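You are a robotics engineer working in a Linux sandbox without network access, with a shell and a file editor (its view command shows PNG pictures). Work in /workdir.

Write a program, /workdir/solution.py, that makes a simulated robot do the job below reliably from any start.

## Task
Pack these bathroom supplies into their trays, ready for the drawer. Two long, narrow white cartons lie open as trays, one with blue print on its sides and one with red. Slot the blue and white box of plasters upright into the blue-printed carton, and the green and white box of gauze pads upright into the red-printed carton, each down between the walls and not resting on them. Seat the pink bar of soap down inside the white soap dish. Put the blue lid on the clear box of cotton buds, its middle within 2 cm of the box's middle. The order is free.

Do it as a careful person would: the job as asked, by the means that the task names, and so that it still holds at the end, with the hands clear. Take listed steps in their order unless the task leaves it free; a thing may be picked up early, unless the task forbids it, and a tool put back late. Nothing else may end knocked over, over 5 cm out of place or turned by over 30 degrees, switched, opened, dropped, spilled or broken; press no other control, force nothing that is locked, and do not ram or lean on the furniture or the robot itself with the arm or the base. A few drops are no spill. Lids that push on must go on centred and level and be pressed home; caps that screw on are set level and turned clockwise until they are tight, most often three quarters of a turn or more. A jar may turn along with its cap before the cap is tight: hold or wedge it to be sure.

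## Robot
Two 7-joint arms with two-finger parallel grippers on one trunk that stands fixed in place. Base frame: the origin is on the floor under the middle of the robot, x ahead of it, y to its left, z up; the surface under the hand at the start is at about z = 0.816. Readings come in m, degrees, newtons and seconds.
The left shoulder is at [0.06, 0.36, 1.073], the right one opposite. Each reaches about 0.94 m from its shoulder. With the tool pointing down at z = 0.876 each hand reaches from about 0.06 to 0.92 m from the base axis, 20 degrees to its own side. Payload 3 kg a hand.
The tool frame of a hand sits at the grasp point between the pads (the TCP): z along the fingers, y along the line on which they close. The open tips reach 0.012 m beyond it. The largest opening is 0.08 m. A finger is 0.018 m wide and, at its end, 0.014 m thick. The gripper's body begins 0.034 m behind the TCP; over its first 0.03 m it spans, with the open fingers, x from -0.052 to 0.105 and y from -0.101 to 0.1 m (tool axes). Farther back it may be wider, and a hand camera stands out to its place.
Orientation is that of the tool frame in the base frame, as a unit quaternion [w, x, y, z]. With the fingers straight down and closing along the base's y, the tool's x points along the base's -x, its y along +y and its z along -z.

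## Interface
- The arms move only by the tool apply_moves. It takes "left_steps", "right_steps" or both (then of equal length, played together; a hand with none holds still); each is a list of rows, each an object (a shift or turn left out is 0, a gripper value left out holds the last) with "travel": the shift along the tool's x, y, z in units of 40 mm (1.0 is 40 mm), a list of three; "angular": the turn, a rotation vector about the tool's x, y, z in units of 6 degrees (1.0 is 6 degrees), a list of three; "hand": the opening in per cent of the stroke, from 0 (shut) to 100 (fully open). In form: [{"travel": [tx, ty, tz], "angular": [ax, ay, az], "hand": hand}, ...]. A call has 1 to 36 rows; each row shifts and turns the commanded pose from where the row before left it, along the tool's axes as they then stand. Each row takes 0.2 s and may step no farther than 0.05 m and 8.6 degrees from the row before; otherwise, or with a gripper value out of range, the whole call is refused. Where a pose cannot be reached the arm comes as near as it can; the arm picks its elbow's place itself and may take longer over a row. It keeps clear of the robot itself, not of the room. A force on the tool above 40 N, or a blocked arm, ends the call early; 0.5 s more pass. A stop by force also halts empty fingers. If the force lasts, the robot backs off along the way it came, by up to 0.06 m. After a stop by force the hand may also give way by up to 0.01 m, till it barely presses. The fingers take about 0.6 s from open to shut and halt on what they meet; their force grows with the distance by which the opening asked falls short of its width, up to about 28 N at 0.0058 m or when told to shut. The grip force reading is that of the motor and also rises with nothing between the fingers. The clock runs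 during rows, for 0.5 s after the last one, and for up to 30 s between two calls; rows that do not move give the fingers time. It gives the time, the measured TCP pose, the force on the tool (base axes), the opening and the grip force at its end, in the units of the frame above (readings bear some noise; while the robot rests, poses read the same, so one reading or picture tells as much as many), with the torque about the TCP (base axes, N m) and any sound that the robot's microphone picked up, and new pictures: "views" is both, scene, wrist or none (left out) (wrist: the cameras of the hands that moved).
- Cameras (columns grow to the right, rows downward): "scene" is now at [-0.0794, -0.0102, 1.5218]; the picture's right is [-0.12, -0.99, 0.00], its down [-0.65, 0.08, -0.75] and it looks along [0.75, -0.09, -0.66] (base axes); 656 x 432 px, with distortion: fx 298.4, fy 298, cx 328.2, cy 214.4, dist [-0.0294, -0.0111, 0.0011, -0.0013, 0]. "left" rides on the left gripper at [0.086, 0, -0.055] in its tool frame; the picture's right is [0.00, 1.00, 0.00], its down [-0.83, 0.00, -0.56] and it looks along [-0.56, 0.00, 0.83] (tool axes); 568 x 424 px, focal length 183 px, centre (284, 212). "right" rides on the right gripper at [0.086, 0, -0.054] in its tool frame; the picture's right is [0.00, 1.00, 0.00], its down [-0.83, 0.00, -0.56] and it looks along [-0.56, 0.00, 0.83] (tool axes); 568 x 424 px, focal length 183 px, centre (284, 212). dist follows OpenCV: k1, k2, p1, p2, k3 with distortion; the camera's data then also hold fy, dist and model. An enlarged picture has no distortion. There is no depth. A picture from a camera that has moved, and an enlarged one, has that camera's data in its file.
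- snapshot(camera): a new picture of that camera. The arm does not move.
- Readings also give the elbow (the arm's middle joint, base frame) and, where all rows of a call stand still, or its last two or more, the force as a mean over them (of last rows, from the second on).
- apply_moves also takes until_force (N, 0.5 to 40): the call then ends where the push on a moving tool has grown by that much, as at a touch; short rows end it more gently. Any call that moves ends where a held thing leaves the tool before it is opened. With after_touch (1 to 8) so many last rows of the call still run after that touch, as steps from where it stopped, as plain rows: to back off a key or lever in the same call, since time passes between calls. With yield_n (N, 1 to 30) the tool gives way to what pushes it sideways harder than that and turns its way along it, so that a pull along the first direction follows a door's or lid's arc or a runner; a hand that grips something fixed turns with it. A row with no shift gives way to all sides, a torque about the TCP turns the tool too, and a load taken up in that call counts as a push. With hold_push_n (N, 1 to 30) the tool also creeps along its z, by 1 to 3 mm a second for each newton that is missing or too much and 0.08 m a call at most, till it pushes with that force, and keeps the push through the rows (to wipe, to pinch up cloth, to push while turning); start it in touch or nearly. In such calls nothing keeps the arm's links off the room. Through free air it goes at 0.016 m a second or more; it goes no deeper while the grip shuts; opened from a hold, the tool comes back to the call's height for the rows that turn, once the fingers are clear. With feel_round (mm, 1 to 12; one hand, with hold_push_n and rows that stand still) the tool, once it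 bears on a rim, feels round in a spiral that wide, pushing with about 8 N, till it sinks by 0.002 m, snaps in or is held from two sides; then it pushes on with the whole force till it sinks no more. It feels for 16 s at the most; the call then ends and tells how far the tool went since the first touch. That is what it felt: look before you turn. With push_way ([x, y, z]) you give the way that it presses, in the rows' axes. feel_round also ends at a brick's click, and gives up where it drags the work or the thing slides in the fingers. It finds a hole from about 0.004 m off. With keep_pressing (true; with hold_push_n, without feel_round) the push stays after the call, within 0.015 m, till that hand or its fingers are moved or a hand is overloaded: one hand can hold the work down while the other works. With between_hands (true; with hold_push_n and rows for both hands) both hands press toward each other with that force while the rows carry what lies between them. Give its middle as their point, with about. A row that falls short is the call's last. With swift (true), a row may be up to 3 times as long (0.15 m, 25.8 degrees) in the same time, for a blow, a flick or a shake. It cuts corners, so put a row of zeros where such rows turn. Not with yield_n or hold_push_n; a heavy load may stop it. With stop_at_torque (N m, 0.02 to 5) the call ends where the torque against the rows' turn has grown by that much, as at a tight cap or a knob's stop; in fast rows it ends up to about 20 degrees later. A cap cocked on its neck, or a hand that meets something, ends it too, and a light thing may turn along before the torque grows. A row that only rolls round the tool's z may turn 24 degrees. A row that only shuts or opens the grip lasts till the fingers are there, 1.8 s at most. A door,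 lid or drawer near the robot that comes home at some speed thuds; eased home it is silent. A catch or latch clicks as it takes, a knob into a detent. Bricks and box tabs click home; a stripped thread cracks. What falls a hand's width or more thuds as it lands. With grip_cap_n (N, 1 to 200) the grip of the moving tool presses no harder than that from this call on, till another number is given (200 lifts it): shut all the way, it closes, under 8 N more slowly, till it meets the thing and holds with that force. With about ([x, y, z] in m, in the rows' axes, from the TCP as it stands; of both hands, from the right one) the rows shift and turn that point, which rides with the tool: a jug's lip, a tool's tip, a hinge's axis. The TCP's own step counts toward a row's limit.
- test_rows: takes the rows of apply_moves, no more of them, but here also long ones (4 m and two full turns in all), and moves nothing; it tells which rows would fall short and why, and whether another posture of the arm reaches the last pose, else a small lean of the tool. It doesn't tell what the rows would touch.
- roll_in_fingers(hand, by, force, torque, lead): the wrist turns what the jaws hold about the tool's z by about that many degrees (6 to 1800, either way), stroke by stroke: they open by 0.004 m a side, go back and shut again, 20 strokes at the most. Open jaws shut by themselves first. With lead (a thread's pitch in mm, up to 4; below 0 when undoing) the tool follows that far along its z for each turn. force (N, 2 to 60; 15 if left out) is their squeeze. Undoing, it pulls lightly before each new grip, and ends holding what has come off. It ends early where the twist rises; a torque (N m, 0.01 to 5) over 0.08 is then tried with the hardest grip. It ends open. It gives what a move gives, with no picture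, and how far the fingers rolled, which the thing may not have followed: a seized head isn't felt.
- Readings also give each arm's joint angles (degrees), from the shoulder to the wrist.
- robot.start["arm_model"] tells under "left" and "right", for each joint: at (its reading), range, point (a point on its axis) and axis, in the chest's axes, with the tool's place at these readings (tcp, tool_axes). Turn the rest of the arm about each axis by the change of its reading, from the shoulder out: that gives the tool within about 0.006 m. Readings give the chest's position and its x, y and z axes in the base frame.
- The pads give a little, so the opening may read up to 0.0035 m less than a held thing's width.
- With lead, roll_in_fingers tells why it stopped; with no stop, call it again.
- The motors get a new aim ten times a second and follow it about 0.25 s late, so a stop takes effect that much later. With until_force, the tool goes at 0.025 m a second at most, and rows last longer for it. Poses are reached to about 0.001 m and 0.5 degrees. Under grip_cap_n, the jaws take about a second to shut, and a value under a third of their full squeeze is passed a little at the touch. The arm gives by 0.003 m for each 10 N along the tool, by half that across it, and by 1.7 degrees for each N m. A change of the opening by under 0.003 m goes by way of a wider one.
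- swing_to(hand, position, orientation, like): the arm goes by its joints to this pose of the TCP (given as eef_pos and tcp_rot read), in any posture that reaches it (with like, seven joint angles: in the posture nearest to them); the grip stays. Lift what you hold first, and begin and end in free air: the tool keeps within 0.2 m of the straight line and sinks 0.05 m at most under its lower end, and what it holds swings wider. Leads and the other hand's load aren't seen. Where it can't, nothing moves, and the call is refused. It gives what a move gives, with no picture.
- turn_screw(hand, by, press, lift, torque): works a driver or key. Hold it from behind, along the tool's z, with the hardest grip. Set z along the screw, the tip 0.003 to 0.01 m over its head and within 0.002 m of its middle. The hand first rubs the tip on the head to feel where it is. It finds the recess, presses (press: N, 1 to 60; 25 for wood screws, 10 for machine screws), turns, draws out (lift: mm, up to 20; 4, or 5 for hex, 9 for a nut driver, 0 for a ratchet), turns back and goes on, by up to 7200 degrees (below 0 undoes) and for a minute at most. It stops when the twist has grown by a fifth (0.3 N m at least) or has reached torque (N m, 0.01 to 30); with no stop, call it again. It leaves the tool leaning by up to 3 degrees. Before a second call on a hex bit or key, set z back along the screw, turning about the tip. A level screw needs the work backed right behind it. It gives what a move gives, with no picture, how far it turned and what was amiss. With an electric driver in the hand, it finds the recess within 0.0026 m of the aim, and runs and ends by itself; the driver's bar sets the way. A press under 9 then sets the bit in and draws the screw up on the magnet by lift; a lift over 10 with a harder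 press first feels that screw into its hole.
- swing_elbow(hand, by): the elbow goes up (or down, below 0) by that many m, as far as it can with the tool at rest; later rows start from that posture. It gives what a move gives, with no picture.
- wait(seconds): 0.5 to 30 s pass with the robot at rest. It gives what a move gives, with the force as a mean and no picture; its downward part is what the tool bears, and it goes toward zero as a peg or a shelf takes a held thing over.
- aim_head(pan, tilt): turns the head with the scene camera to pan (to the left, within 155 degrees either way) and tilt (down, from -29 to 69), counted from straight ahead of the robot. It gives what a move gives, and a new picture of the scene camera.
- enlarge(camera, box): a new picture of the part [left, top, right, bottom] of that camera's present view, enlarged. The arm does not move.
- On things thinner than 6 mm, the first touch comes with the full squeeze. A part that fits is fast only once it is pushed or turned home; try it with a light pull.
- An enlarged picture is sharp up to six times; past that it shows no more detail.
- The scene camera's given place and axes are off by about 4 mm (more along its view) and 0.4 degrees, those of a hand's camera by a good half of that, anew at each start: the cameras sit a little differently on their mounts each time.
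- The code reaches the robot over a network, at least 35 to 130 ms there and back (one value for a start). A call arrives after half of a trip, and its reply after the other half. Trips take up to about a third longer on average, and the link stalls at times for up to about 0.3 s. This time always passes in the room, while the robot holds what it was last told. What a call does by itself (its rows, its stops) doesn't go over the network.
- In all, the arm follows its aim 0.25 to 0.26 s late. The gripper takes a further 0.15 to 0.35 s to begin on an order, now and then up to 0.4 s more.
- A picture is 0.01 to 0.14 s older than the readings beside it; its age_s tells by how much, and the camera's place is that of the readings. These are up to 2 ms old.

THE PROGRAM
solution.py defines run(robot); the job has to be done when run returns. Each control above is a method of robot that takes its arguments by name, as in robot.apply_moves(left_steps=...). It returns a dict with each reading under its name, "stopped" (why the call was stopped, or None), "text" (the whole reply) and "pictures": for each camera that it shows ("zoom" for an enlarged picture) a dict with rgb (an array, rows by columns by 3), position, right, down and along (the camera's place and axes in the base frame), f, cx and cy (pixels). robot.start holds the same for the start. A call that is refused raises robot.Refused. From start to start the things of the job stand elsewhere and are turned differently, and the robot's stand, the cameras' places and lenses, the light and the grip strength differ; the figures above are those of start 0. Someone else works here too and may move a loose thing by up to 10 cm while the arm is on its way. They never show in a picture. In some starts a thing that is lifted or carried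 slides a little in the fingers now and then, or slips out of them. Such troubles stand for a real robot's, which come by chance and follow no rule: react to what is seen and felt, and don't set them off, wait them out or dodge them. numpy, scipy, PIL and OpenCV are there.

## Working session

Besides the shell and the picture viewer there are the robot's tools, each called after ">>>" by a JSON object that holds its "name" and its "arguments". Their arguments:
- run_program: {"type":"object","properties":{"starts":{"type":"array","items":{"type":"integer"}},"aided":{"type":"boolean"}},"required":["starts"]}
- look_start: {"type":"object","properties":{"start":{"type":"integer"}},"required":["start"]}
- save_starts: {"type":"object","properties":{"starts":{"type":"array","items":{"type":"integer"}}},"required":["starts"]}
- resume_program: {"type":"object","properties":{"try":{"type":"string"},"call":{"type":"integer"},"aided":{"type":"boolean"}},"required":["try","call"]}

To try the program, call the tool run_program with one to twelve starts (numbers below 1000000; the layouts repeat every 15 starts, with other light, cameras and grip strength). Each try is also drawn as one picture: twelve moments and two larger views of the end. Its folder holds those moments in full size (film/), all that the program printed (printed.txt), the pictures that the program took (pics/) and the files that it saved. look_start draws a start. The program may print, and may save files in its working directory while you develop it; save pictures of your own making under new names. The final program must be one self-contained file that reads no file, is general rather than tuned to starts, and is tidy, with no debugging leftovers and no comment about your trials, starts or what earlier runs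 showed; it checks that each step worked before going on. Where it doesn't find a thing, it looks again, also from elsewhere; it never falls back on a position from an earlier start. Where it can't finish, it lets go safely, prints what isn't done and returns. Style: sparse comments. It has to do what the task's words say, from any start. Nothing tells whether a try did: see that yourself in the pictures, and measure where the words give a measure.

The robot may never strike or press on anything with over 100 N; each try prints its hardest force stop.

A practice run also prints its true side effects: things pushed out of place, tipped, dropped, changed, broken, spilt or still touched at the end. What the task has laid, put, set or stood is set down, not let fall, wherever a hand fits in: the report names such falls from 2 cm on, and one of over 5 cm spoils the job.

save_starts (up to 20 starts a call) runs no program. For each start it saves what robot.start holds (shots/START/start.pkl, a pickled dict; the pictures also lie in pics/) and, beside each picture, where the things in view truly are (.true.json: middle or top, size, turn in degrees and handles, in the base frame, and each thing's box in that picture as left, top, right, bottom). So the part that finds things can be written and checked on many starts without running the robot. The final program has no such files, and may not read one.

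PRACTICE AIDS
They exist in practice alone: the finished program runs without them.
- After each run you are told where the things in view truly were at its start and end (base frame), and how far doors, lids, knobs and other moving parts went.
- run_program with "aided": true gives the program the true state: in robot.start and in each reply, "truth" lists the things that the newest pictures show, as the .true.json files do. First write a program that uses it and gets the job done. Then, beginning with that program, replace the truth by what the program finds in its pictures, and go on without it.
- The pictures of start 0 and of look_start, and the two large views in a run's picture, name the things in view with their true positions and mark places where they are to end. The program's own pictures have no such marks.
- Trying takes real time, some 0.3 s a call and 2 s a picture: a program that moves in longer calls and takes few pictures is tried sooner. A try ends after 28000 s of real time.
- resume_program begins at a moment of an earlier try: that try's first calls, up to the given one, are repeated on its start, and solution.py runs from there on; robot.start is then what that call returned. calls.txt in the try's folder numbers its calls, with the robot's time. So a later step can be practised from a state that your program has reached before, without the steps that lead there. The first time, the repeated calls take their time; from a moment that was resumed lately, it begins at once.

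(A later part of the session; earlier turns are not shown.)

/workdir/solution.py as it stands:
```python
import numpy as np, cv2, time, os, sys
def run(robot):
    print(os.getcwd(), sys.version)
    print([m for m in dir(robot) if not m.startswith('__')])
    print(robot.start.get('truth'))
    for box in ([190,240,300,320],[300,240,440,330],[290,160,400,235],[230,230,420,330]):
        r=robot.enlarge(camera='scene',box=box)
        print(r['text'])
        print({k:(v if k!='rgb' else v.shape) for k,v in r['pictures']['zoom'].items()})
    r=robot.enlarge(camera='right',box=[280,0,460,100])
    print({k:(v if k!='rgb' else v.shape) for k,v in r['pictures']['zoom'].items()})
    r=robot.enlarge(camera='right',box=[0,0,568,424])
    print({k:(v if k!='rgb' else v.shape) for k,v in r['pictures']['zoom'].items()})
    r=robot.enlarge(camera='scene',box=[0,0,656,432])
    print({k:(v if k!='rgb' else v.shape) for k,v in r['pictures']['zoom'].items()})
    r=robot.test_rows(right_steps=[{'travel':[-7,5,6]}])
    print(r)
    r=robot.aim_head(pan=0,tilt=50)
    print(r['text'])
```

>>> {"name": "run_program", "arguments": {"starts": [0], "aided": true}}

```text
start 0: the program ran to its end; ended at 2 s after 9 calls; force stops 0; side effects: none; picture: runs/002_start0/film.png
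truly, at the start (base frame, m): box of plasters middle [0.396, 0.207, 0.868], turned 69.0 degrees; toothpaste box top [0.47, 0.08, 0.819], turned -90.0 degrees; box of gauze pads middle [0.378, 0.081, 0.868], turned -14.0 degrees; toothpaste box top [0.47, -0.2, 0.819], turned -90.0 degrees; bar of soap middle [0.676, -0.086, 0.831], turned -107.0 degrees; soap dish top [0.824, -0.117, 0.826], turned -63.0 degrees; cotton bud box lid middle [0.325, -0.273, 0.822], turned -90.0 degrees; cotton bud box middle [0.36, -0.08, 0.829], turned -90.0 degrees; toothbrush button middle [0.735, -0.23, 0.906], slid to -0.0 (shut 0.0, open 0.002); electric toothbrush middle [0.75, -0.23, 0.923], turned -90.0 degrees; toothbrush middle [0.58, 0.15, 0.824], turned -95.0 degrees; hairbrush middle [0.596, -0.36, 0.836], turned -96.0 degrees; toothbrush middle [0.65, 0.16, 0.824], turned -86.0 degrees; toothpaste box middle [0.47, 0.08, 0.835], turned -90.0 degrees; toothpaste box middle [0.47, -0.2, 0.835], turned -90.0 degrees; tumbler middle [0.78, 0.23, 0.862], turned -90.0 degrees
truly, at the end (base frame, m): box of plasters middle [0.396, 0.207, 0.868], turned 69.0 degrees; toothpaste box top [0.47, 0.08, 0.819], turned -90.0 degrees; box of gauze pads middle [0.378, 0.081, 0.868], turned -14.0 degrees; toothpaste box top [0.47, -0.2, 0.819], turned -90.0 degrees; bar of soap middle [0.676, -0.086, 0.831], turned -107.0 degrees; soap dish top [0.824, -0.117, 0.826], turned -63.0 degrees; cotton bud box lid middle [0.325, -0.273, 0.822], turned -90.0 degrees; cotton bud box middle [0.36, -0.08, 0.829], turned -90.0 degrees; toothbrush button middle [0.735, -0.23, 0.906], slid to -0.0 (shut 0.0, open 0.002); electric toothbrush middle [0.75, -0.23, 0.923], turned -90.0 degrees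; toothbrush middle [0.58, 0.15, 0.824], turned -95.0 degrees; hairbrush middle [0.596, -0.36, 0.836], turned -96.0 degrees; toothbrush middle [0.65, 0.16, 0.824], turned -86.0 degrees; toothpaste box middle [0.47, 0.08, 0.835], turned -90.0 degrees; toothpaste box middle [0.47, -0.2, 0.835], turned -90.0 degrees; tumbler middle [0.78, 0.23, 0.862], turned -90.0 degrees
truly, parts that move: toothbrush button slides from 0 (shut) to 2 (open) mm: -0 at the start, -0 to -0 on the way, -0 at the end
 0.831], 'size': [0.087, 0.057, 0.03], 'yaw': -107.0, 'tilt': 0, 'foot_top_z': [0.816, 0.846]}, {'name': 'soap dish', 'top': [0.824, -0.117, 0.826], 'size': [0.091, 0.056], 'yaw': -63.0}, {'name': 'cotton bud box lid', 'centre': [0.325, -0.273, 0.822], 'size': [0.097, 0.071, 0.012], 'yaw': -90.0, 'tilt': 0, 'foot_top_z': [0.816, 0.828]}, {'name': 'cotton bud box', 'centre': [0.36, -0.08, 0.829], 'size': [0.088, 0.062, 0.026], 'yaw': -90.0, 'tilt': 0, 'foot_top_z': [0.816, 0.842]}, {'name': 'toothbrush button', 'centre': [0.735, -0.23, 0.906], 'handles': [[0.733, -0.23, 0.906]], 'moves': 'slides', 'axis': [1.0, 0.0, 0.0], 'now': -0.0, 'shut_open': [0.0, 0.002]}, {'name': 'electric toothbrush', 'centre': [0.75, -0.23, 0.923], 'size': [0.028, 0.028, 0.215], 'yaw': -90.0, 'tilt': 0, 'foot_top_z': [0.816, 1.031]}, {'name': 'toothbrush', 'centre': [0.58, 0.15, 0.824], 'size': [0.19, 0.015, 0.017], 'yaw': -95.0, 'tilt': 0, 'foot_top_z': [0.816, 0.833], 'handles': [[0.583, 0.188, 0.82]]}, {'name': 'hairbrush', 'centre': [0.596, -0.36, 0.836], 'size': [0.234, 0.068, 0.04], 'yaw': -96.0, 'tilt': 3, 'foot_top_z': [0.814, 0.858], 'handles': [[0.603, -0.29, 0.825]]}, {'name': 'toothbrush', 'centre': [0.65, 0.16, 0.824], 'size': [0.19, 0.015, 0.017], 'yaw': -86.0, 'tilt': 0, 'foot_top_z': [0.816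, 0.833], 'handles': [[0.647, 0.198, 0.82]]}, {'name': 'toothpaste box', 'centre': [0.47, 0.08, 0.835], 'size': [0.185, 0.042, 0.038], 'yaw': -90.0, 'tilt': 0, 'foot_top_z': [0.816, 0.854]}, {'name': 'toothpaste box', 'centre': [0.47, -0.2, 0.835], 'size': [0.185, 0.042, 0.038], 'yaw': -90.0, 'tilt': 0, 'foot_top_z': [0.816, 0.854]}, {'name': 'tumbler', 'centre': [0.78, 0.23, 0.862], 'size': [0.08, 0.078, 0.092], 'yaw': -90.0, 'tilt': 0, 'foot_top_z': [0.816, 0.908]}], 'pictures': {}}
time: 1.9
left_eef_pos: [0.5259, 0.247, 1.1074]
left_tcp_rot: [0.0, 0.0, 1.0, 0.0]
left_force: [-0.6, 0.2, 0.6]
left_torque: [0.02, 0.01, 0.01]
left_grip_width: 0.0798
left_finger_force: 0.0
left_joint angles: [7.8, -13.3, 5.4, 127.9, 1.4, 65.4, 12.5]
left_elbow: [0.0675, 0.3527, 1.3986]
right_eef_pos: [0.6028, -0.3183, 1.1301]
right_tcp_rot: [0.0, 0.0, 1.0, 0.0]
right_force: [0.6, 0.1, -0.6]
right_torque: [0.0, -0.03, 0.0]
right_grip_width: 0.08
right_finger_force: 0.1
right_joint angles: [3.9, -2.7, 0.5, 113.0, 0.0, 69.8, 4.4]
right_elbow: [0.1245, -0.3547, 1.3916]
chest position: [0.0002, 0.0001, 1.0731]
chest axes: [[1.0, 0.0, 0.0], [0.0, 1.0, 0.0], [0.0, 0.0, 1.0]]
head pan, tilt: [-0.1, 50.0]
```

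```bash
cd /workdir; ls -R runs/002_start0; cut -c1-700 runs/002_start0/printed.txt; cat runs/002_start0/calls.txt
```

```text
runs/002_start0:
calls.txt
film
film.png
pics
printed.txt
solution.py

runs/002_start0/film:
00_0s.png
01_0s.png
02_0s.png
03_2s.png
04_2s.png
05_2s.png
06_2s.png
07_2s.png
08_2s.png
09_2s.png
10_2s.png
11_2s.png

runs/002_start0/pics:
000_left.json
000_left.png
000_right.json
000_right.png
000_scene.json
000_scene.png
001_zoom.json
001_zoom.png
002_zoom.json
002_zoom.png
003_zoom.json
003_zoom.png
004_zoom.json
004_zoom.png
005_zoom.json
005_zoom.png
006_zoom.json
006_zoom.png
007_zoom.json
007_zoom.png
009_scene.json
009_scene.png
/workdir/runs/002_start0 3.13.15 (main, Aug  5 2026, 12:25:43) [GCC 15.3.0]
['Refused', '_answer', '_n', 'start']
[{'name': 'box of plasters', 'centre': [0.396, 0.207, 0.868], 'size': [0.072, 0.026, 0.105], 'yaw': 69.0, 'tilt': 0, 'foot_top_z': [0.816, 0.921]}, {'name': 'toothpaste box', 'top': [0.47, 0.08, 0.819], 'size': [0.175, 0.032], 'yaw': -90.0}, {'name': 'box of gauze pads', 'centre': [0.378, 0.081, 0.868], 'size': [0.072, 0.026, 0.105], 'yaw': -14.0, 'tilt': 0, 'foot_top_z': [0.816, 0.921]}, {'name': 'toothpaste box', 'top': [0.47, -0.2, 0.819], 'size': [0.175, 0.032], 'yaw': -90.0}, {'name': 'bar of soap', 'centre': [0.676, -0.086, 0.831], 'size': [0.087, 0.057, 0.03], 'yaw': -107.0, 'tilt': 0, 'foot_top_z': [0.816, 0.846]}, {'name': 'soap dish', 'top': [0.824, -0.117, 0.826], 'size': [0.091, 
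5.40 times; it has an f, cx and cy of its own
{'position': array([-0.0794, -0.0103,  1.5218]), 'right': array([-0.1205, -0.9927,  0.    ]), 'down': array([-0.6532,  0.0793, -0.753 ]), 'along': array([ 0.7475, -0.0907, -0.658 ]), 'f': 1611.2, 'cx': 780.5, 'cy': -138.8, 'age_s': 0.042, 'rgb': (437, 656, 3)}
4.65 times; it has an f, cx and cy of its own
{'position': array([-0.0794, -0.0103,  1.5218]), 'right': array([-0.1205, -0.9927,  0.    ]), 'down': array([-0.6532,  0.0793, -0.753 ]), 'along': array([ 0.7475, -0.0907, -0.658 ]), 'f': 1386.1, 'cx': 131.0, 'cy': -112.2, 'age_s': 0.035, 'rgb': (437, 656, 3)}
5.80 times; it has an f, cx and cy of its own
{'position': array([-0.0794, -0.0103,  1.5218]), 'right': array([-0.1205, -0.9927,  0.    ]), 'down': array([-0.6532,  0.0793, -0.753 ]), 'along': array([ 0.7475, -0.0907, -0.658 ]), 'f': 1730.2, 'cx': 229.7, 'cy': 317.4, 'age_s': 0.035, 'rgb': (437, 656, 3)}
3.43 times; it has an f, cx and cy of its own
{'position': array([-0.0794, -0.0102,  1.5218]), 'right': array([-0.1205, -0.9927,  0.    ]), 'down': array([-0.6532,  0.0793, -0.753 ]), 'along': array([ 0.7475, -0.0907, -0.658 ]), 'f': 1023.0, 'cx': 338.4, 'cy': -8.0, 'age_s': 0.025, 'rgb': (437, 656, 3)}
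{'position': array([ 0.5173, -0.3196,  1.1844]), 'right': array([ 0.0011,  1.    , -0.0011]), 'down': array([ 8.267e-01, -3.000e-04,  5.628e-01]), 'along': array([ 0.5628, -0.0015, -0.8267]), 'f': 578.0, 'cx': 12.6, 'cy': 669.0, 'age_s': 0.043, 'rgb': (424, 568, 3)}
{'position': array([ 0.5173, -0.3196,  1.1844]), 'right': array([ 0.0011,  1.    , -0.001 ]), 'down': array([ 8.267e-01, -3.000e-04,  5.627e-01]), 'along': array([ 0.5627, -0.0015, -0.8267]), 'f': 183.2, 'cx': 284.0, 'cy': 212.0, 'age_s': 0.02, 'rgb': (424, 568, 3)}
{'position': array([-0.0794, -0.0102,  1.5218]), 'right': array([-0.1205, -0.9927,  0.    ]), 'down': array([-0.6532,  0.0793, -0.753 ]), 'along': array([ 0.7475, -0.0907, -0.658 ]), 'f': 261.0, 'cx': 324.8, 'cy': 218.3, 'age_s': 0.017, 'rgb': (437, 656, 3)}
{'stopped': None, 'text': 'right hand would fall short: row 1 (row 1: the arm is stretched; short by 0.068 m and 0.0 degrees; no clear posture reaches the last pose from here)', 'right hand would fall short': 'row 1 (row 1: the arm is stretched; short by 0.068 m and 0.0 degrees; no clear posture reaches the last pose from here)', 'truth': [{'name': 'box of plasters', 'centre': [0.396, 0.207, 0.868], 'size': [0.072, 0.026, 0.105], 'yaw': 69.0, 'tilt': 0, 'foot_top_z': [0.816, 0.921]}, {'name': 'toothpaste box', 'top': [0.47, 0.08, 0.819], 'size': [0.175, 0.032], 'yaw': -90.0}, {'name': 'box of gauze pads', 'centre': [0.378, 0.081, 0.868], 'size': [0.072, 0.026, 0.105], 'yaw': -14.0, 'tilt': 0
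time: 1.9
left_eef_pos: [0.5259, 0.247, 1.1074]
left_tcp_rot: [0.0, 0.0, 1.0, 0.0]
left_force: [-0.6, 0.2, 0.6]
left_torque: [0.02, 0.01, 0.01]
left_grip_width: 0.0798
left_finger_force: 0.0
left_joint angles: [7.8, -13.3, 5.4, 127.9, 1.4, 65.4, 12.5]
left_elbow: [0.0675, 0.3527, 1.3986]
right_eef_pos: [0.6028, -0.3183, 1.1301]
right_tcp_rot: [0.0, 0.0, 1.0, 0.0]
right_force: [0.6, 0.1, -0.6]
right_torque: [0.0, -0.03, 0.0]
right_grip_width: 0.08
right_finger_force: 0.1
right_joint angles: [3.9, -2.7, 0.5, 113.0, 0.0, 69.8, 4.4]
right_elbow: [0.1245, -0.3547, 1.3916]
chest position: [0.0002, 0.0001, 1.0731]
chest axes: [[1.0, 0.0, 0.0], [0.0, 1.0, 0.0], [0.0, 0.0, 1.0]]
head pan, tilt: [-0.1, 50.0]
1 0.1 s enlarge
2 0.2 s enlarge
3 0.3 s enlarge
4 0.4 s enlarge
5 0.5 s enlarge
6 0.6 s enlarge
7 0.7 s enlarge
8 0.8 s test_rows
9 1.9 s aim_head
```

```bash
cd /workdir; cat > mont.py <<'E'
import cv2,numpy as np,sys
def mont(files,out,cols=2,scale=1.0):
    ims=[cv2.imread(f) if isinstance(f,str) else f for f in files]
    h=max(i.shape[0] for i in ims); w=max(i.shape[1] for i in ims)
    rows=(len(ims)+cols-1)//cols
    M=np.zeros((rows*h,cols*w,3),np.uint8)
    for k,i in enumerate(ims):
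        r,c=divmod(k,cols); M[r*h:r*h+i.shape[0],c*w:c*w+i.shape[1]]=i
    if scale!=1: M=cv2.resize(M,None,fx=scale,fy=scale,interpolation=cv2.INTER_AREA if scale<1 else cv2.INTER_CUBIC)
    cv2.imwrite(out,M)
if __name__=='__main__':
    mont(sys.argv[4:],sys.argv[1],int(sys.argv[2]),float(sys.argv[3]))
E
python3 mont.py view/a.png 2 1 runs/002_start0/pics/00[1-6]_zoom.png
```

```text
(no output)
```

View /workdir/view/a.png

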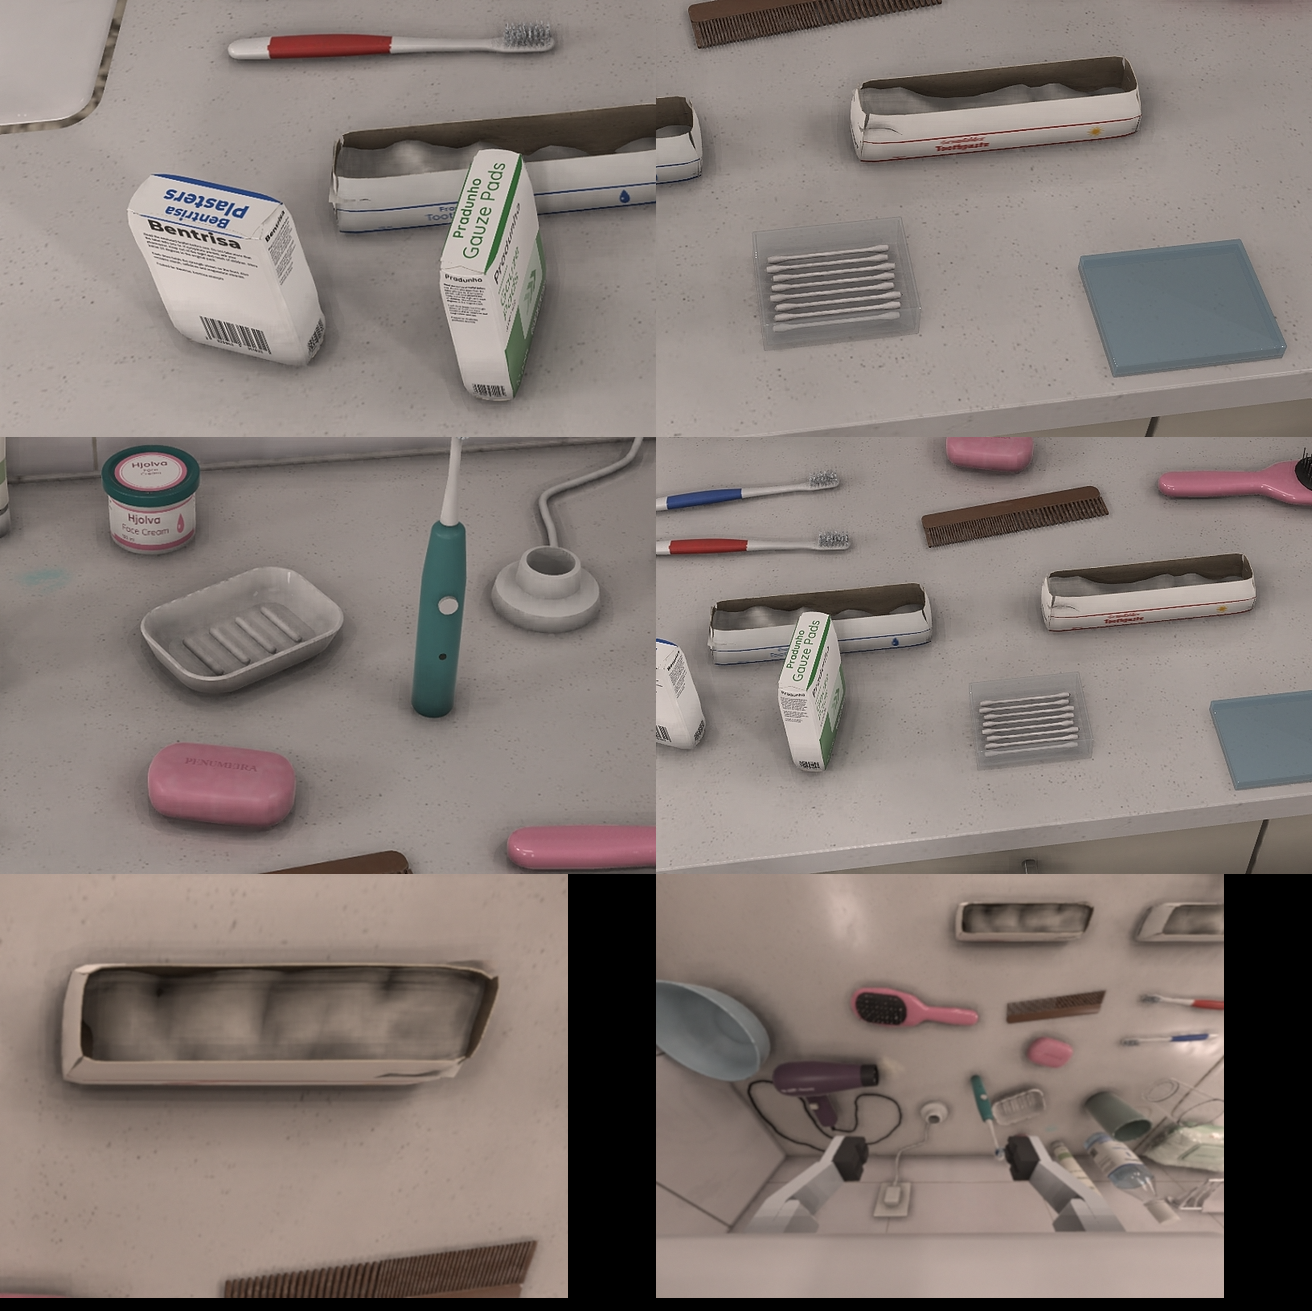

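```bash
cd /workdir; mkdir -p dev; cat > dev/base.py <<'E'
import numpy as np, cv2, pickle, time
from scipy.spatial.transform import Rotation as Rot

def rotv(v): return Rot.from_rotvec(v).as_matrix()
def logr(R): return Rot.from_matrix(R).as_rotvec()
def quat2R(q): return Rot.from_quat([q[1],q[2],q[3],q[0]]).as_matrix()
def R2quat(R):
    x,y,z,w=Rot.from_matrix(R).as_quat(); return [float(w),float(x),float(y),float(z)]
def down(yaw,pitch=0,roll=0):
    # yaw (deg): direction of the tool's x in the base frame
    return rotv([0,0,np.radians(yaw)])@np.diag([1.,-1,-1])@rotv([0,np.radians(pitch),0])@rotv([np.radians(roll),0,0])

class Bot:
    def __init__(s,robot):
        s.r=robot; s.last=dict(robot.start); s.log=[]; s.truth=robot.start.get('truth')
    def upd(s,rep,tag=''):
        s.last.update({k:v for k,v in rep.items()})
        if rep.get('truth'): s.truth=rep['truth']
        if rep.get('stopped'): print('STOP',tag,rep['stopped'])
        return rep
    def pose(s,h): return np.array(s.last[h+'_eef_pos']),quat2R(s.last[h+'_tcp_rot'])
    def q(s,h): return np.array(s.last[h+'_joint angles'])
    def rows(s,h,p,R,step=0.04,turn=7):
        p0,R0=s.pose(h); R=R0 if R is None else R
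        w=logr(R0.T@R); d=np.array(p)-p0
        n=max(1,int(np.ceil(max(np.linalg.norm(d)/step,np.degrees(np.linalg.norm(w))/turn))))
        return [dict(travel=((R0@rotv(w*i/n)).T@d/n/0.04).tolist(),angular=(np.degrees(w)/n/6).tolist()) for i in range(n)]
    def move(s,h,p,R=None,step=0.04,turn=7,hand=None,**kw):
        rows=s.rows(h,p,R,step,turn)
        if hand is not None: rows[0]['hand']=hand
        for i in range(0,len(rows),36):
            rep=s.upd(s.r.apply_moves(**{h+'_steps':rows[i:i+36]},**kw),'move')
            if rep['stopped']: break
        return rep
    def grip(s,h,v,**kw): return s.upd(s.r.apply_moves(**{h+'_steps':[{'hand':v}]},**kw))
    def swing(s,h,p,R,like=None):
        kw={} if like is None else dict(like=[float(v) for v in like])
        return s.upd(s.r.swing_to(hand=h,position=[float(v) for v in p],orientation=R2quat(R),**kw))
    def keep(s,tag,pic):
        s.log.append(dict(tag=tag,pic=pic,state={k:v for k,v in s.last.items() if k not in('pictures','text','arm_model','truth')},truth=s.truth)); return pic
    def snap(s,cam,tag=''):
        return s.keep(tag,s.upd(s.r.snapshot(camera=cam))['pictures'][cam])
    def zoom(s,cam,box,tag=''):
        return s.keep(tag,s.upd(s.r.enlarge(camera=cam,box=[int(v) for v in box]))['pictures']['zoom'])
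    def save(s): pickle.dump(s.log,open('log.pkl','wb'))
    def show(s,h,tag=''):
        print(tag,s.last['time'],s.last[h+'_eef_pos'],s.last[h+'_tcp_rot'],s.last[h+'_joint angles'],s.last[h+'_elbow'],'F',s.last[h+'_force'],'w',s.last[h+'_grip_width'],s.last[h+'_finger_force'])
E
cat > dev/e1.py <<'E'
def run(robot):
    b=Bot(robot)
    b.move('left',[0.35,0.55,1.15],down(180)); b.show('left','park')
    b.upd(robot.aim_head(pan=-5,tilt=35))
    for yaw,pitch in ((180,0),(90,0),(135,0),(270,0),(180,-45)):
        b.move('right',[0.5,-0.1,1.12],down(yaw,pitch)); b.show('right',f'{yaw} {pitch}')
        b.zoom('scene',[230,20,530,220],f'hand {yaw} {pitch}')
    b.snap('scene','all')
    b.move('right',[0.5,-0.1,1.12],down(180)); b.show('right','back')
    print(b.upd(robot.swing_elbow(hand='right',by=-0.08))['text'][:100]); b.show('right','elbow')
    b.move('right',[0.55,-0.1,1.08],down(180)); b.show('right','after')
    b.move('right',[0.5,-0.1,1.12],down(180)); b.show('right','after')
    b.move('right',[0.5,-0.1,1.0],down(180)); b.show('right','after')
    b.zoom('right',[150,10,420,212],'a')
    b.move('right',[0.44,-0.08,0.95],down(180)); b.show('right','after')
    b.zoom('right',[184,20,384,170],'cotton')
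    b.move('right',[0.40,-0.27,0.95],down(180)); b.show('right','after')
    b.zoom('right',[184,20,384,170],'lid')
    b.move('right',[0.40,-0.27,1.1],down(180)); b.show('right','after')
    b.move('right',[0.72,-0.1,1.1],down(180)); b.show('right','after')
    b.zoom('right',[184,100,384,250],'dish')
    b.snap('right','dish')
    b.snap('scene','all')
    b.save()
E
cat dev/base.py dev/e1.py > solution.py
```

```text
(no output)
```

>>> {"name": "run_program", "arguments": {"starts": [0], "aided": true}}

```text
start 0: the program ran to its end; ended at 35 s after 28 calls; force stops 0; side effects: none; picture: runs/003_start0/film.png
truly, at the start (base frame, m): box of plasters middle [0.396, 0.207, 0.868], turned 69.0 degrees; toothpaste box top [0.47, 0.08, 0.819], turned -90.0 degrees; box of gauze pads middle [0.378, 0.081, 0.868], turned -14.0 degrees; toothpaste box top [0.47, -0.2, 0.819], turned -90.0 degrees; bar of soap middle [0.676, -0.086, 0.831], turned -107.0 degrees; soap dish top [0.824, -0.117, 0.826], turned -63.0 degrees; cotton bud box lid middle [0.325, -0.273, 0.822], turned -90.0 degrees; cotton bud box middle [0.36, -0.08, 0.829], turned -90.0 degrees; toothbrush button middle [0.735, -0.23, 0.906], slid to -0.0 (shut 0.0, open 0.002); electric toothbrush middle [0.75, -0.23, 0.923], turned -90.0 degrees; toothbrush middle [0.58, 0.15, 0.824], turned -95.0 degrees; hairbrush middle [0.596, -0.36, 0.836], turned -96.0 degrees; toothbrush middle [0.65, 0.16, 0.824], turned -86.0 degrees; toothpaste box middle [0.47, 0.08, 0.835], turned -90.0 degrees; toothpaste box middle [0.47, -0.2, 0.835], turned -90.0 degrees; tumbler middle [0.78, 0.23, 0.862], turned -90.0 degrees
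truly, at the end (base frame, m): box of plasters middle [0.396, 0.207, 0.868], turned 69.0 degrees; toothpaste box top [0.47, 0.08, 0.819], turned -90.0 degrees; box of gauze pads middle [0.378, 0.081, 0.868], turned -14.0 degrees; toothpaste box top [0.47, -0.2, 0.819], turned -90.0 degrees; bar of soap middle [0.676, -0.086, 0.831], turned -107.0 degrees; soap dish top [0.824, -0.117, 0.826], turned -63.0 degrees; cotton bud box lid middle [0.325, -0.273, 0.822], turned -90.0 degrees; cotton bud box middle [0.36, -0.08, 0.829], turned -90.0 degrees; toothbrush button middle [0.735, -0.23, 0.906], slid to -0.0 (shut 0.0, open 0.002); electric toothbrush middle [0.75, -0.23, 0.923], turned -90.0 degrees; soap dish middle [0.824, -0.117, 0.828], turned -63.0 degrees; comb middle [0.59, -0.1, 0.818], turned -83.0 degrees; toothbrush pot middle [0.82, 0.1, 0.866], turned -90.0 degrees; lid middle [0.97, -0.07, 0.864], turned -90.0 degrees; face cream jar middle [0.97, -0.07, 0.841], turned -90.0 degrees; toothpaste tube middle [0.99, 0.05, 0.902], turned -82.0 degrees
truly, parts that move: toothbrush button slides from 0 (shut) to 2 (open) mm: -0 at the start, -0 to -0 on the way, -0 at the end; hair dryer switch slides from 0 (shut) to 16 (open) mm: 0 at the start, 0 to 0 on the way, 0 at the end
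19.4, 142.8, -12.8, 77.5, -20.7] [-0.0954, 0.3636, 1.3614] F [-0.1, 0.4, 0.0] w 0.0798 0.0
180 0 5.5 [0.5004, -0.0998, 1.1201] [0.001, 0.001, 1.0, -0.001] [15.2, -8.4, 14.7, 120.6, 2.1, 67.6, 29.1] [0.0864, -0.3344, 1.3981] F [-0.4, -0.2, -0.6] w 0.08 0.0
90 0 8.8 [0.4999, -0.1001, 1.1202] [-0.002, 0.707, 0.707, 0.002] [9.3, -8.9, 20.1, 120.8, 3.5, 67.5, 117.8] [0.0845, -0.326, 1.3985] F [0.5, 0.4, -0.4] w 0.08 0.1
135 0 10.9 [0.4999, -0.0998, 1.1205] [0.001, 0.379, 0.925, -0.003] [12.3, -8.5, 17.6, 120.4, 2.4, 68.0, 73.3] [0.0832, -0.3275, 1.3957] F [0.2, -0.6, 0.2] w 0.08 0.0
270 0 15.7 [0.4997, -0.0996, 1.1203] [0.0, -0.706, 0.708, 0.003] [20.5, -8.3, 9.6, 120.6, 1.7, 67.7, -60.5] [0.0884, -0.333, 1.3962] F [-0.5, 0.2, -0.8] w 0.08 0.1
180 -45 19.4 [0.5, -0.1004, 1.1205] [0.383, 0.002, 0.924, 0.001] [-14.7, -31.3, 47.0, 149.2, -8.7, 14.7, 43.7] [-0.0333, -0.2733, 1.3709] F [0.3, 0.1, -0.3] w 0.08 0.1
back 21.7 [0.4999, -0.0995, 1.1202] [0.003, 0.0, 1.0, -0.003] [-4.0, -9.9, 32.9, 120.7, 5.3, 67.6, 26.4] [0.0784, -0.3146, 1.3986] F [-1.0, -0.6, -0.1] w 0.08 0.1
time: 23.8
left_eef_pos: [0.3494, 0.5499, 1.1497]
left_tcp_rot: [0.0, 0.0, 1.0, 0.0]
left_force: [0.
elbow 23.8 [0.4997, -0.0994, 1.12] [0.002, -0.001, 1.0, -0.003] [-58.8, -44.7, 71.3, 117.7, 42.0, 82.3, -1.1] [0.019, -0.1453, 1.3182] F [0.1, -0.4, 0.8] w 0.08 0.0
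after 24.8 [0.5512, -0.1, 1.0789] [-0.003, -0.001, 1.0, -0.001] [-72.3, -42.8, 83.8, 112.7, 43.6, 77.9, -2.4] [0.0756, -0.1371, 1.3131] F [0.4, -0.4, -0.3] w 0.08 0.0
after 25.8 [0.4998, -0.101, 1.1204] [0.004, 0.001, 1.0, 0.004] [-58.4, -44.8, 70.7, 118.2, 42.5, 82.1, -1.4] [0.0176, -0.1463, 1.3143] F [0.4, 0.3, 0.2] w 0.08 0.1
after 27.3 [0.4983, -0.1, 1.0001] [-0.001, -0.001, 1.0, -0.003] [-62.5, -46.3, 84.2, 127.5, 50.1, 68.9, -4.6] [0.0298, -0.1246, 1.2962] F [-0.6, 0.5, 0.2] w 0.08 0.2
after 28.4 [0.4399, -0.0804, 0.9501] [0.0, 0.002, 1.0, 0.0] [-52.7, -48.4, 85.7, 136.8, 56.4, 63.5, -2.8] [-0.0136, -0.1254, 1.2855] F [0.4, -0.2, 0.5] w 0.08 0.1
after 30.0 [0.4013, -0.2686, 0.95] [0.0, 0.0, 1.0, 0.002] [-47.1, -49.5, 66.7, 158.2, 53.5, 60.6, -24.1] [-0.0312, -0.1469, 1.3039] F [0.6, 0.2, 0.2] w 0.08 0.0
after 31.5 [0.3984, -0.2704, 1.0984] [0.0, 0.001, 1.0, 0.0] [-44.9, -58.0, 47.0, 146.4, 38.7, 83.0, -20.7] [-0.0677, -0.1503, 1.2888] F [-0.5, -0.5, -0.5] w 0.08 0.1
after 34.2 [0.7203, -0.0983, 1.1012] [0.0, -0.001, 1.0, -0.002] [-117.9, -48.8, 111.5, 69.2, 44.3, 88.7, 1.4] [0.2492, -0.1697, 1.2593] F [0.1, -0.8, -0.1] w 0.08 0.0
```

```bash
cd /workdir; ls runs/003_start0/pics/*.png | tr '\n' ' '; python3 mont.py view/a.png 2 1 $(ls runs/003_start0/pics/*.png | sed -n '4,10p'); python3 mont.py view/b.png 2 1 $(ls runs/003_start0/pics/*.png | sed -n '11,16p')
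```

```text
runs/003_start0/pics/000_left.png runs/003_start0/pics/000_right.png runs/003_start0/pics/000_scene.png runs/003_start0/pics/002_scene.png runs/003_start0/pics/004_zoom.png runs/003_start0/pics/007_zoom.png runs/003_start0/pics/009_zoom.png runs/003_start0/pics/012_zoom.png runs/003_start0/pics/014_zoom.png runs/003_start0/pics/015_scene.png runs/003_start0/pics/022_zoom.png runs/003_start0/pics/024_zoom.png runs/003_start0/pics/027_zoom.png runs/003_start0/pics/030_zoom.png runs/003_start0/pics/031_right.png runs/003_start0/pics/032_scene.png 
```

View /workdir/view/a.png

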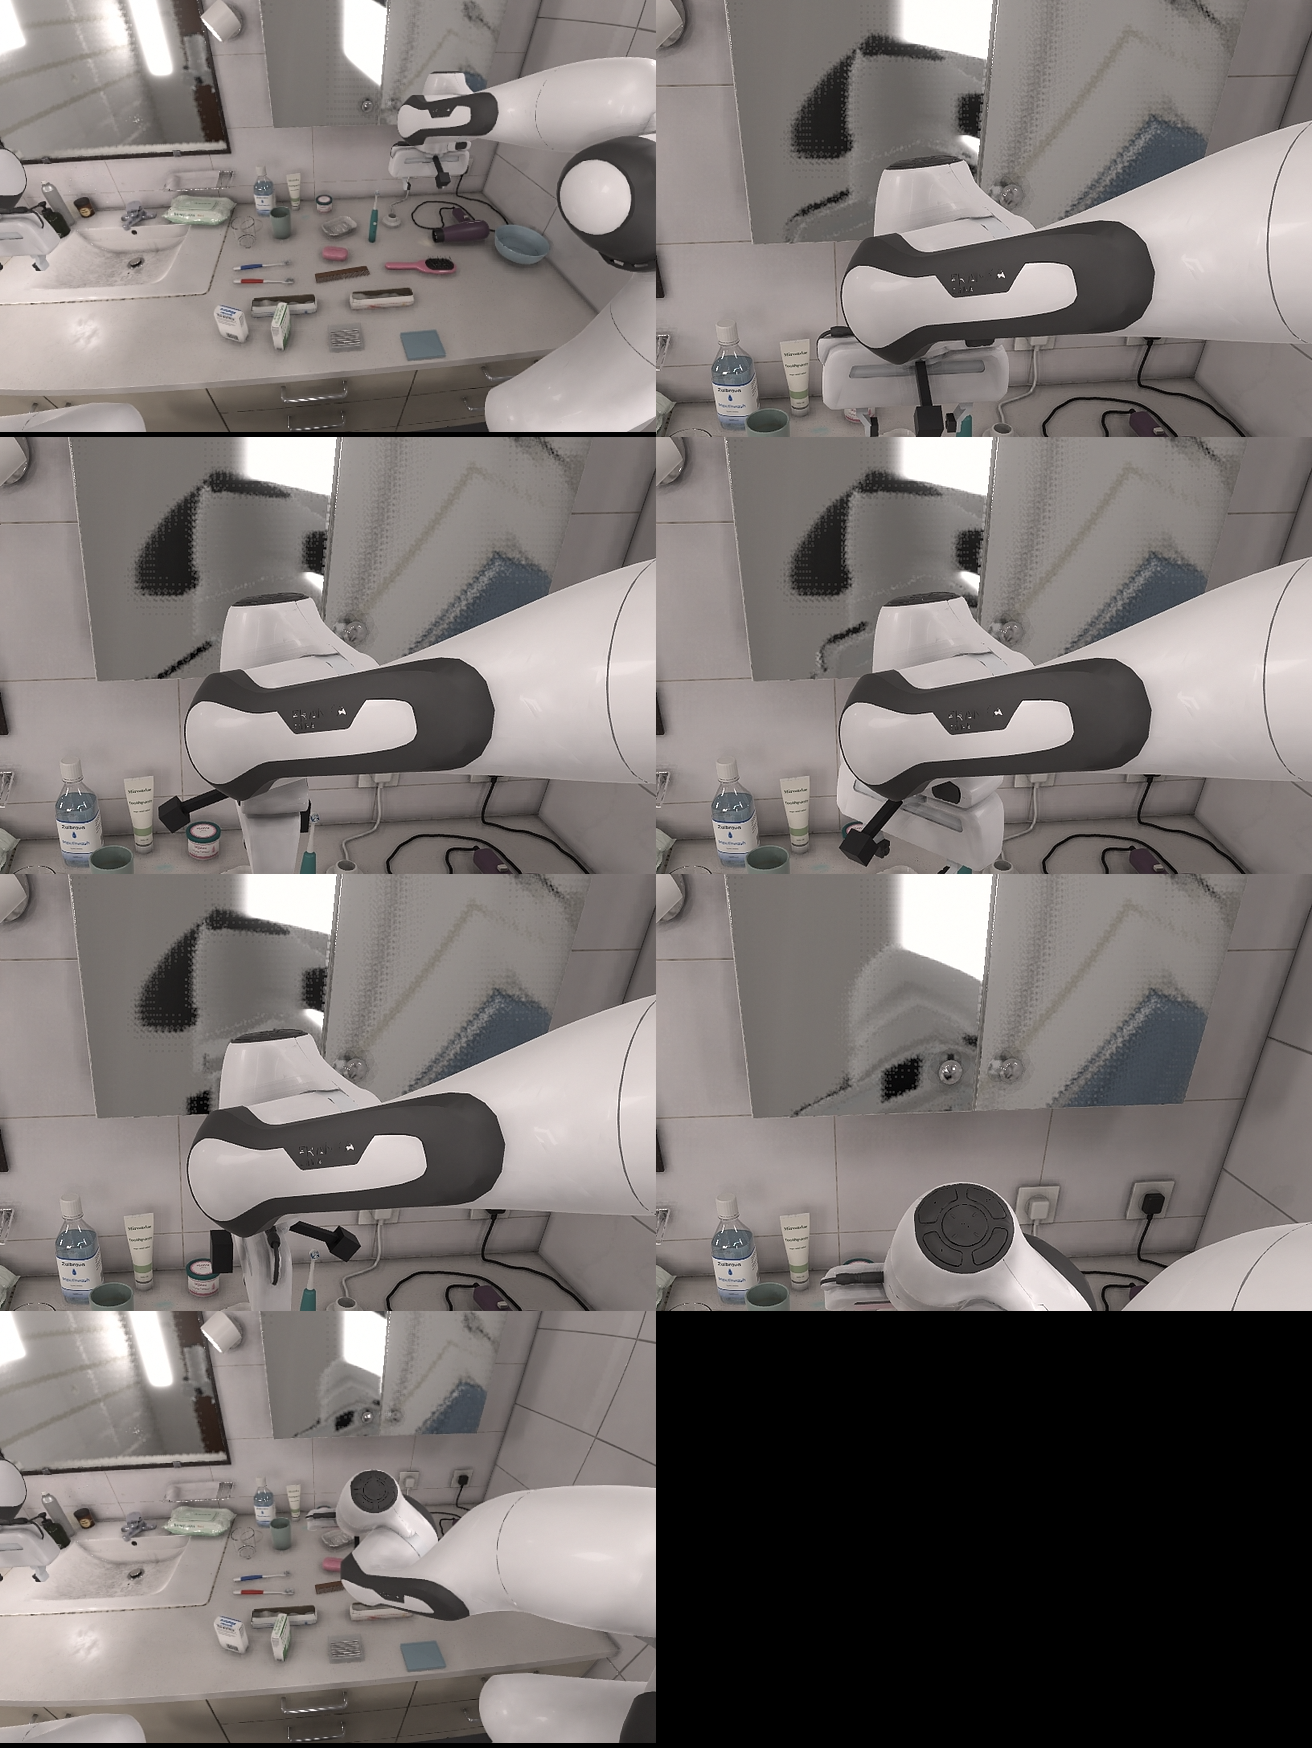

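View /workdir/view/b.png

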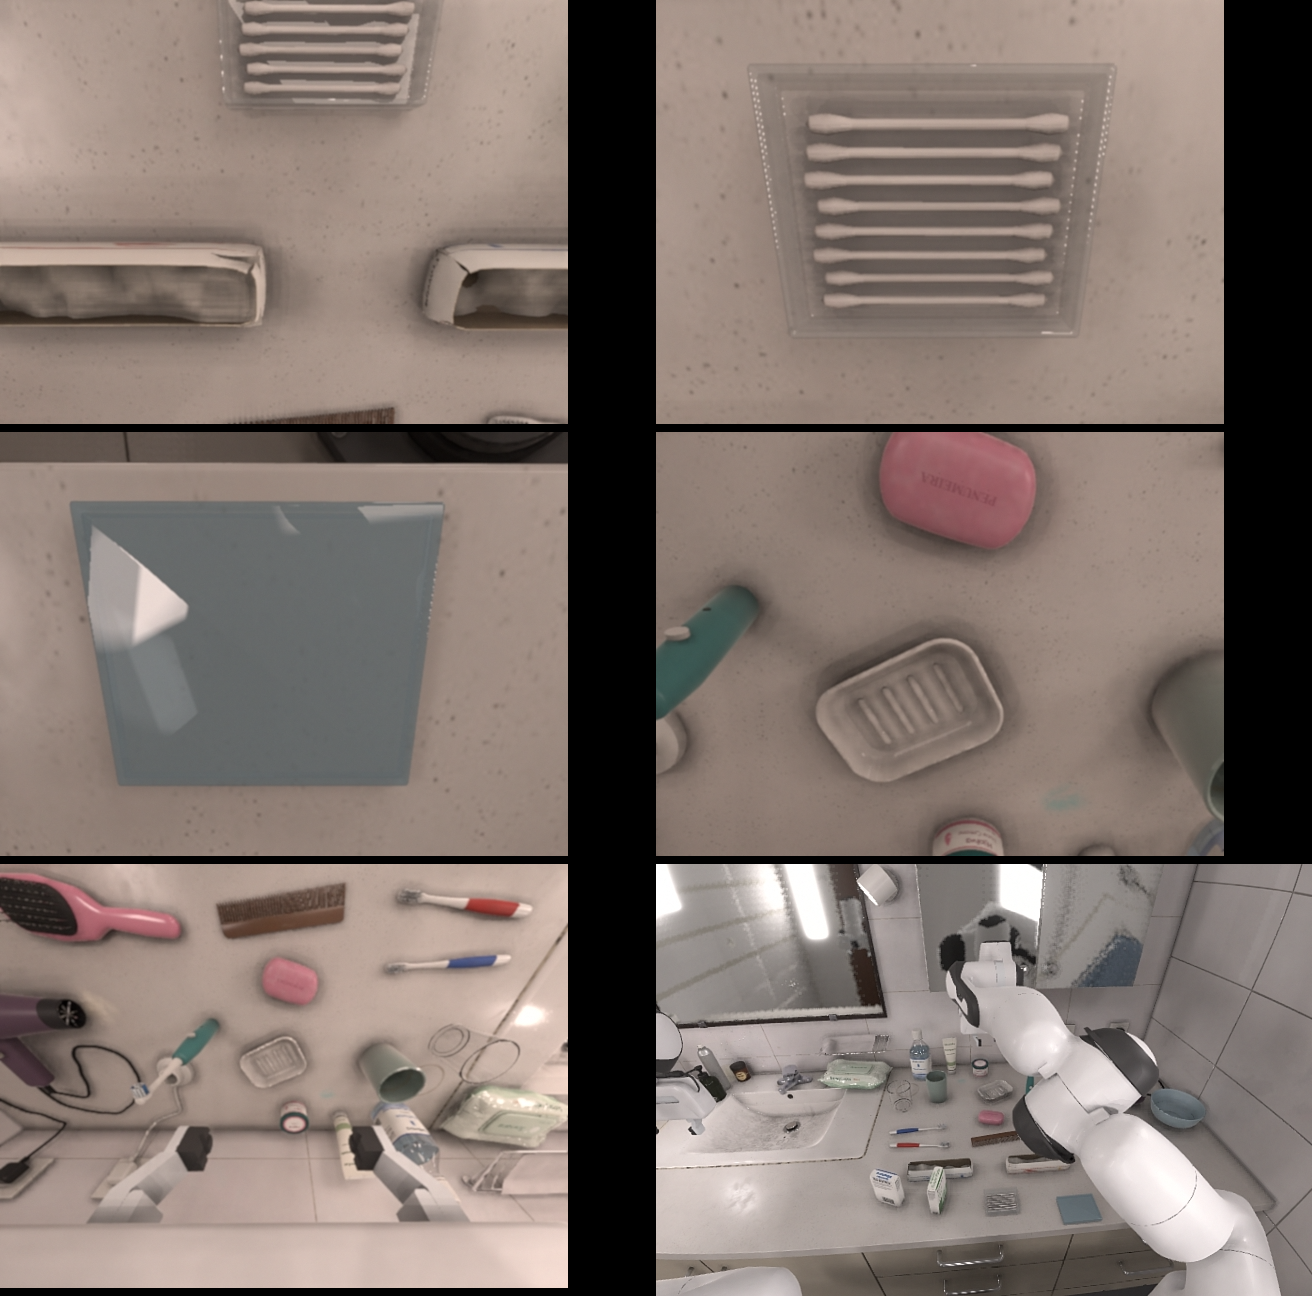

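```bash
cd /workdir; cat > dev/e2.py <<'E'
def proj(pic,P):
    d=np.array(P)-pic['position']; return pic['cx']+pic['f']*(d@pic['right'])/(d@pic['along']),pic['cy']+pic['f']*(d@pic['down'])/(d@pic['along'])
def run(robot):
    b=Bot(robot)
    b.move('left',[0.35,0.55,1.15],down(180)); b.show('left','park')
    # accuracy tests
    for k in range(3):
        b.upd(robot.wait(seconds=0.5)); b.show('left','wait')
    for k in range(4):
        b.upd(robot.apply_moves(left_steps=[{'travel':[0,0.0005/0.04,0]}])); b.show('left','+0.5mm y')
    b.upd(robot.apply_moves(left_steps=[{}])); b.show('left','zero')
    for k in range(3):
        b.move('left',[0.35,0.55,1.15],down(180)); b.show('left','again')
    pic=b.upd(robot.aim_head(pan=0,tilt=25))['pictures']['scene']
    P=np.array([0.55,0.08,1.25]); v=P-np.array([0,-0.07,0])-pic['position']; v/=np.linalg.norm(v)
    z=np.array([0,1.,0]); z-=v*(z@v); z/=np.linalg.norm(z)
    for ang in (0,90,180):
        x=rotv(z*np.radians(ang))@(-v); R=np.stack([x,np.cross(z,x),z],1)
        try: b.swing('right',P,R)
        except robot.Refused as e: print(e); continue
        b.show('right',str(ang))
        u,w=proj(pic,P-z*0.1)
        b.zoom('scene',[u-120,w-80,u+120,w+80],f'hand {ang}')
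    b.snap('scene','all')
    b.save()
E
cat dev/base.py dev/e2.py > solution.py
```

```text
(no output)
```

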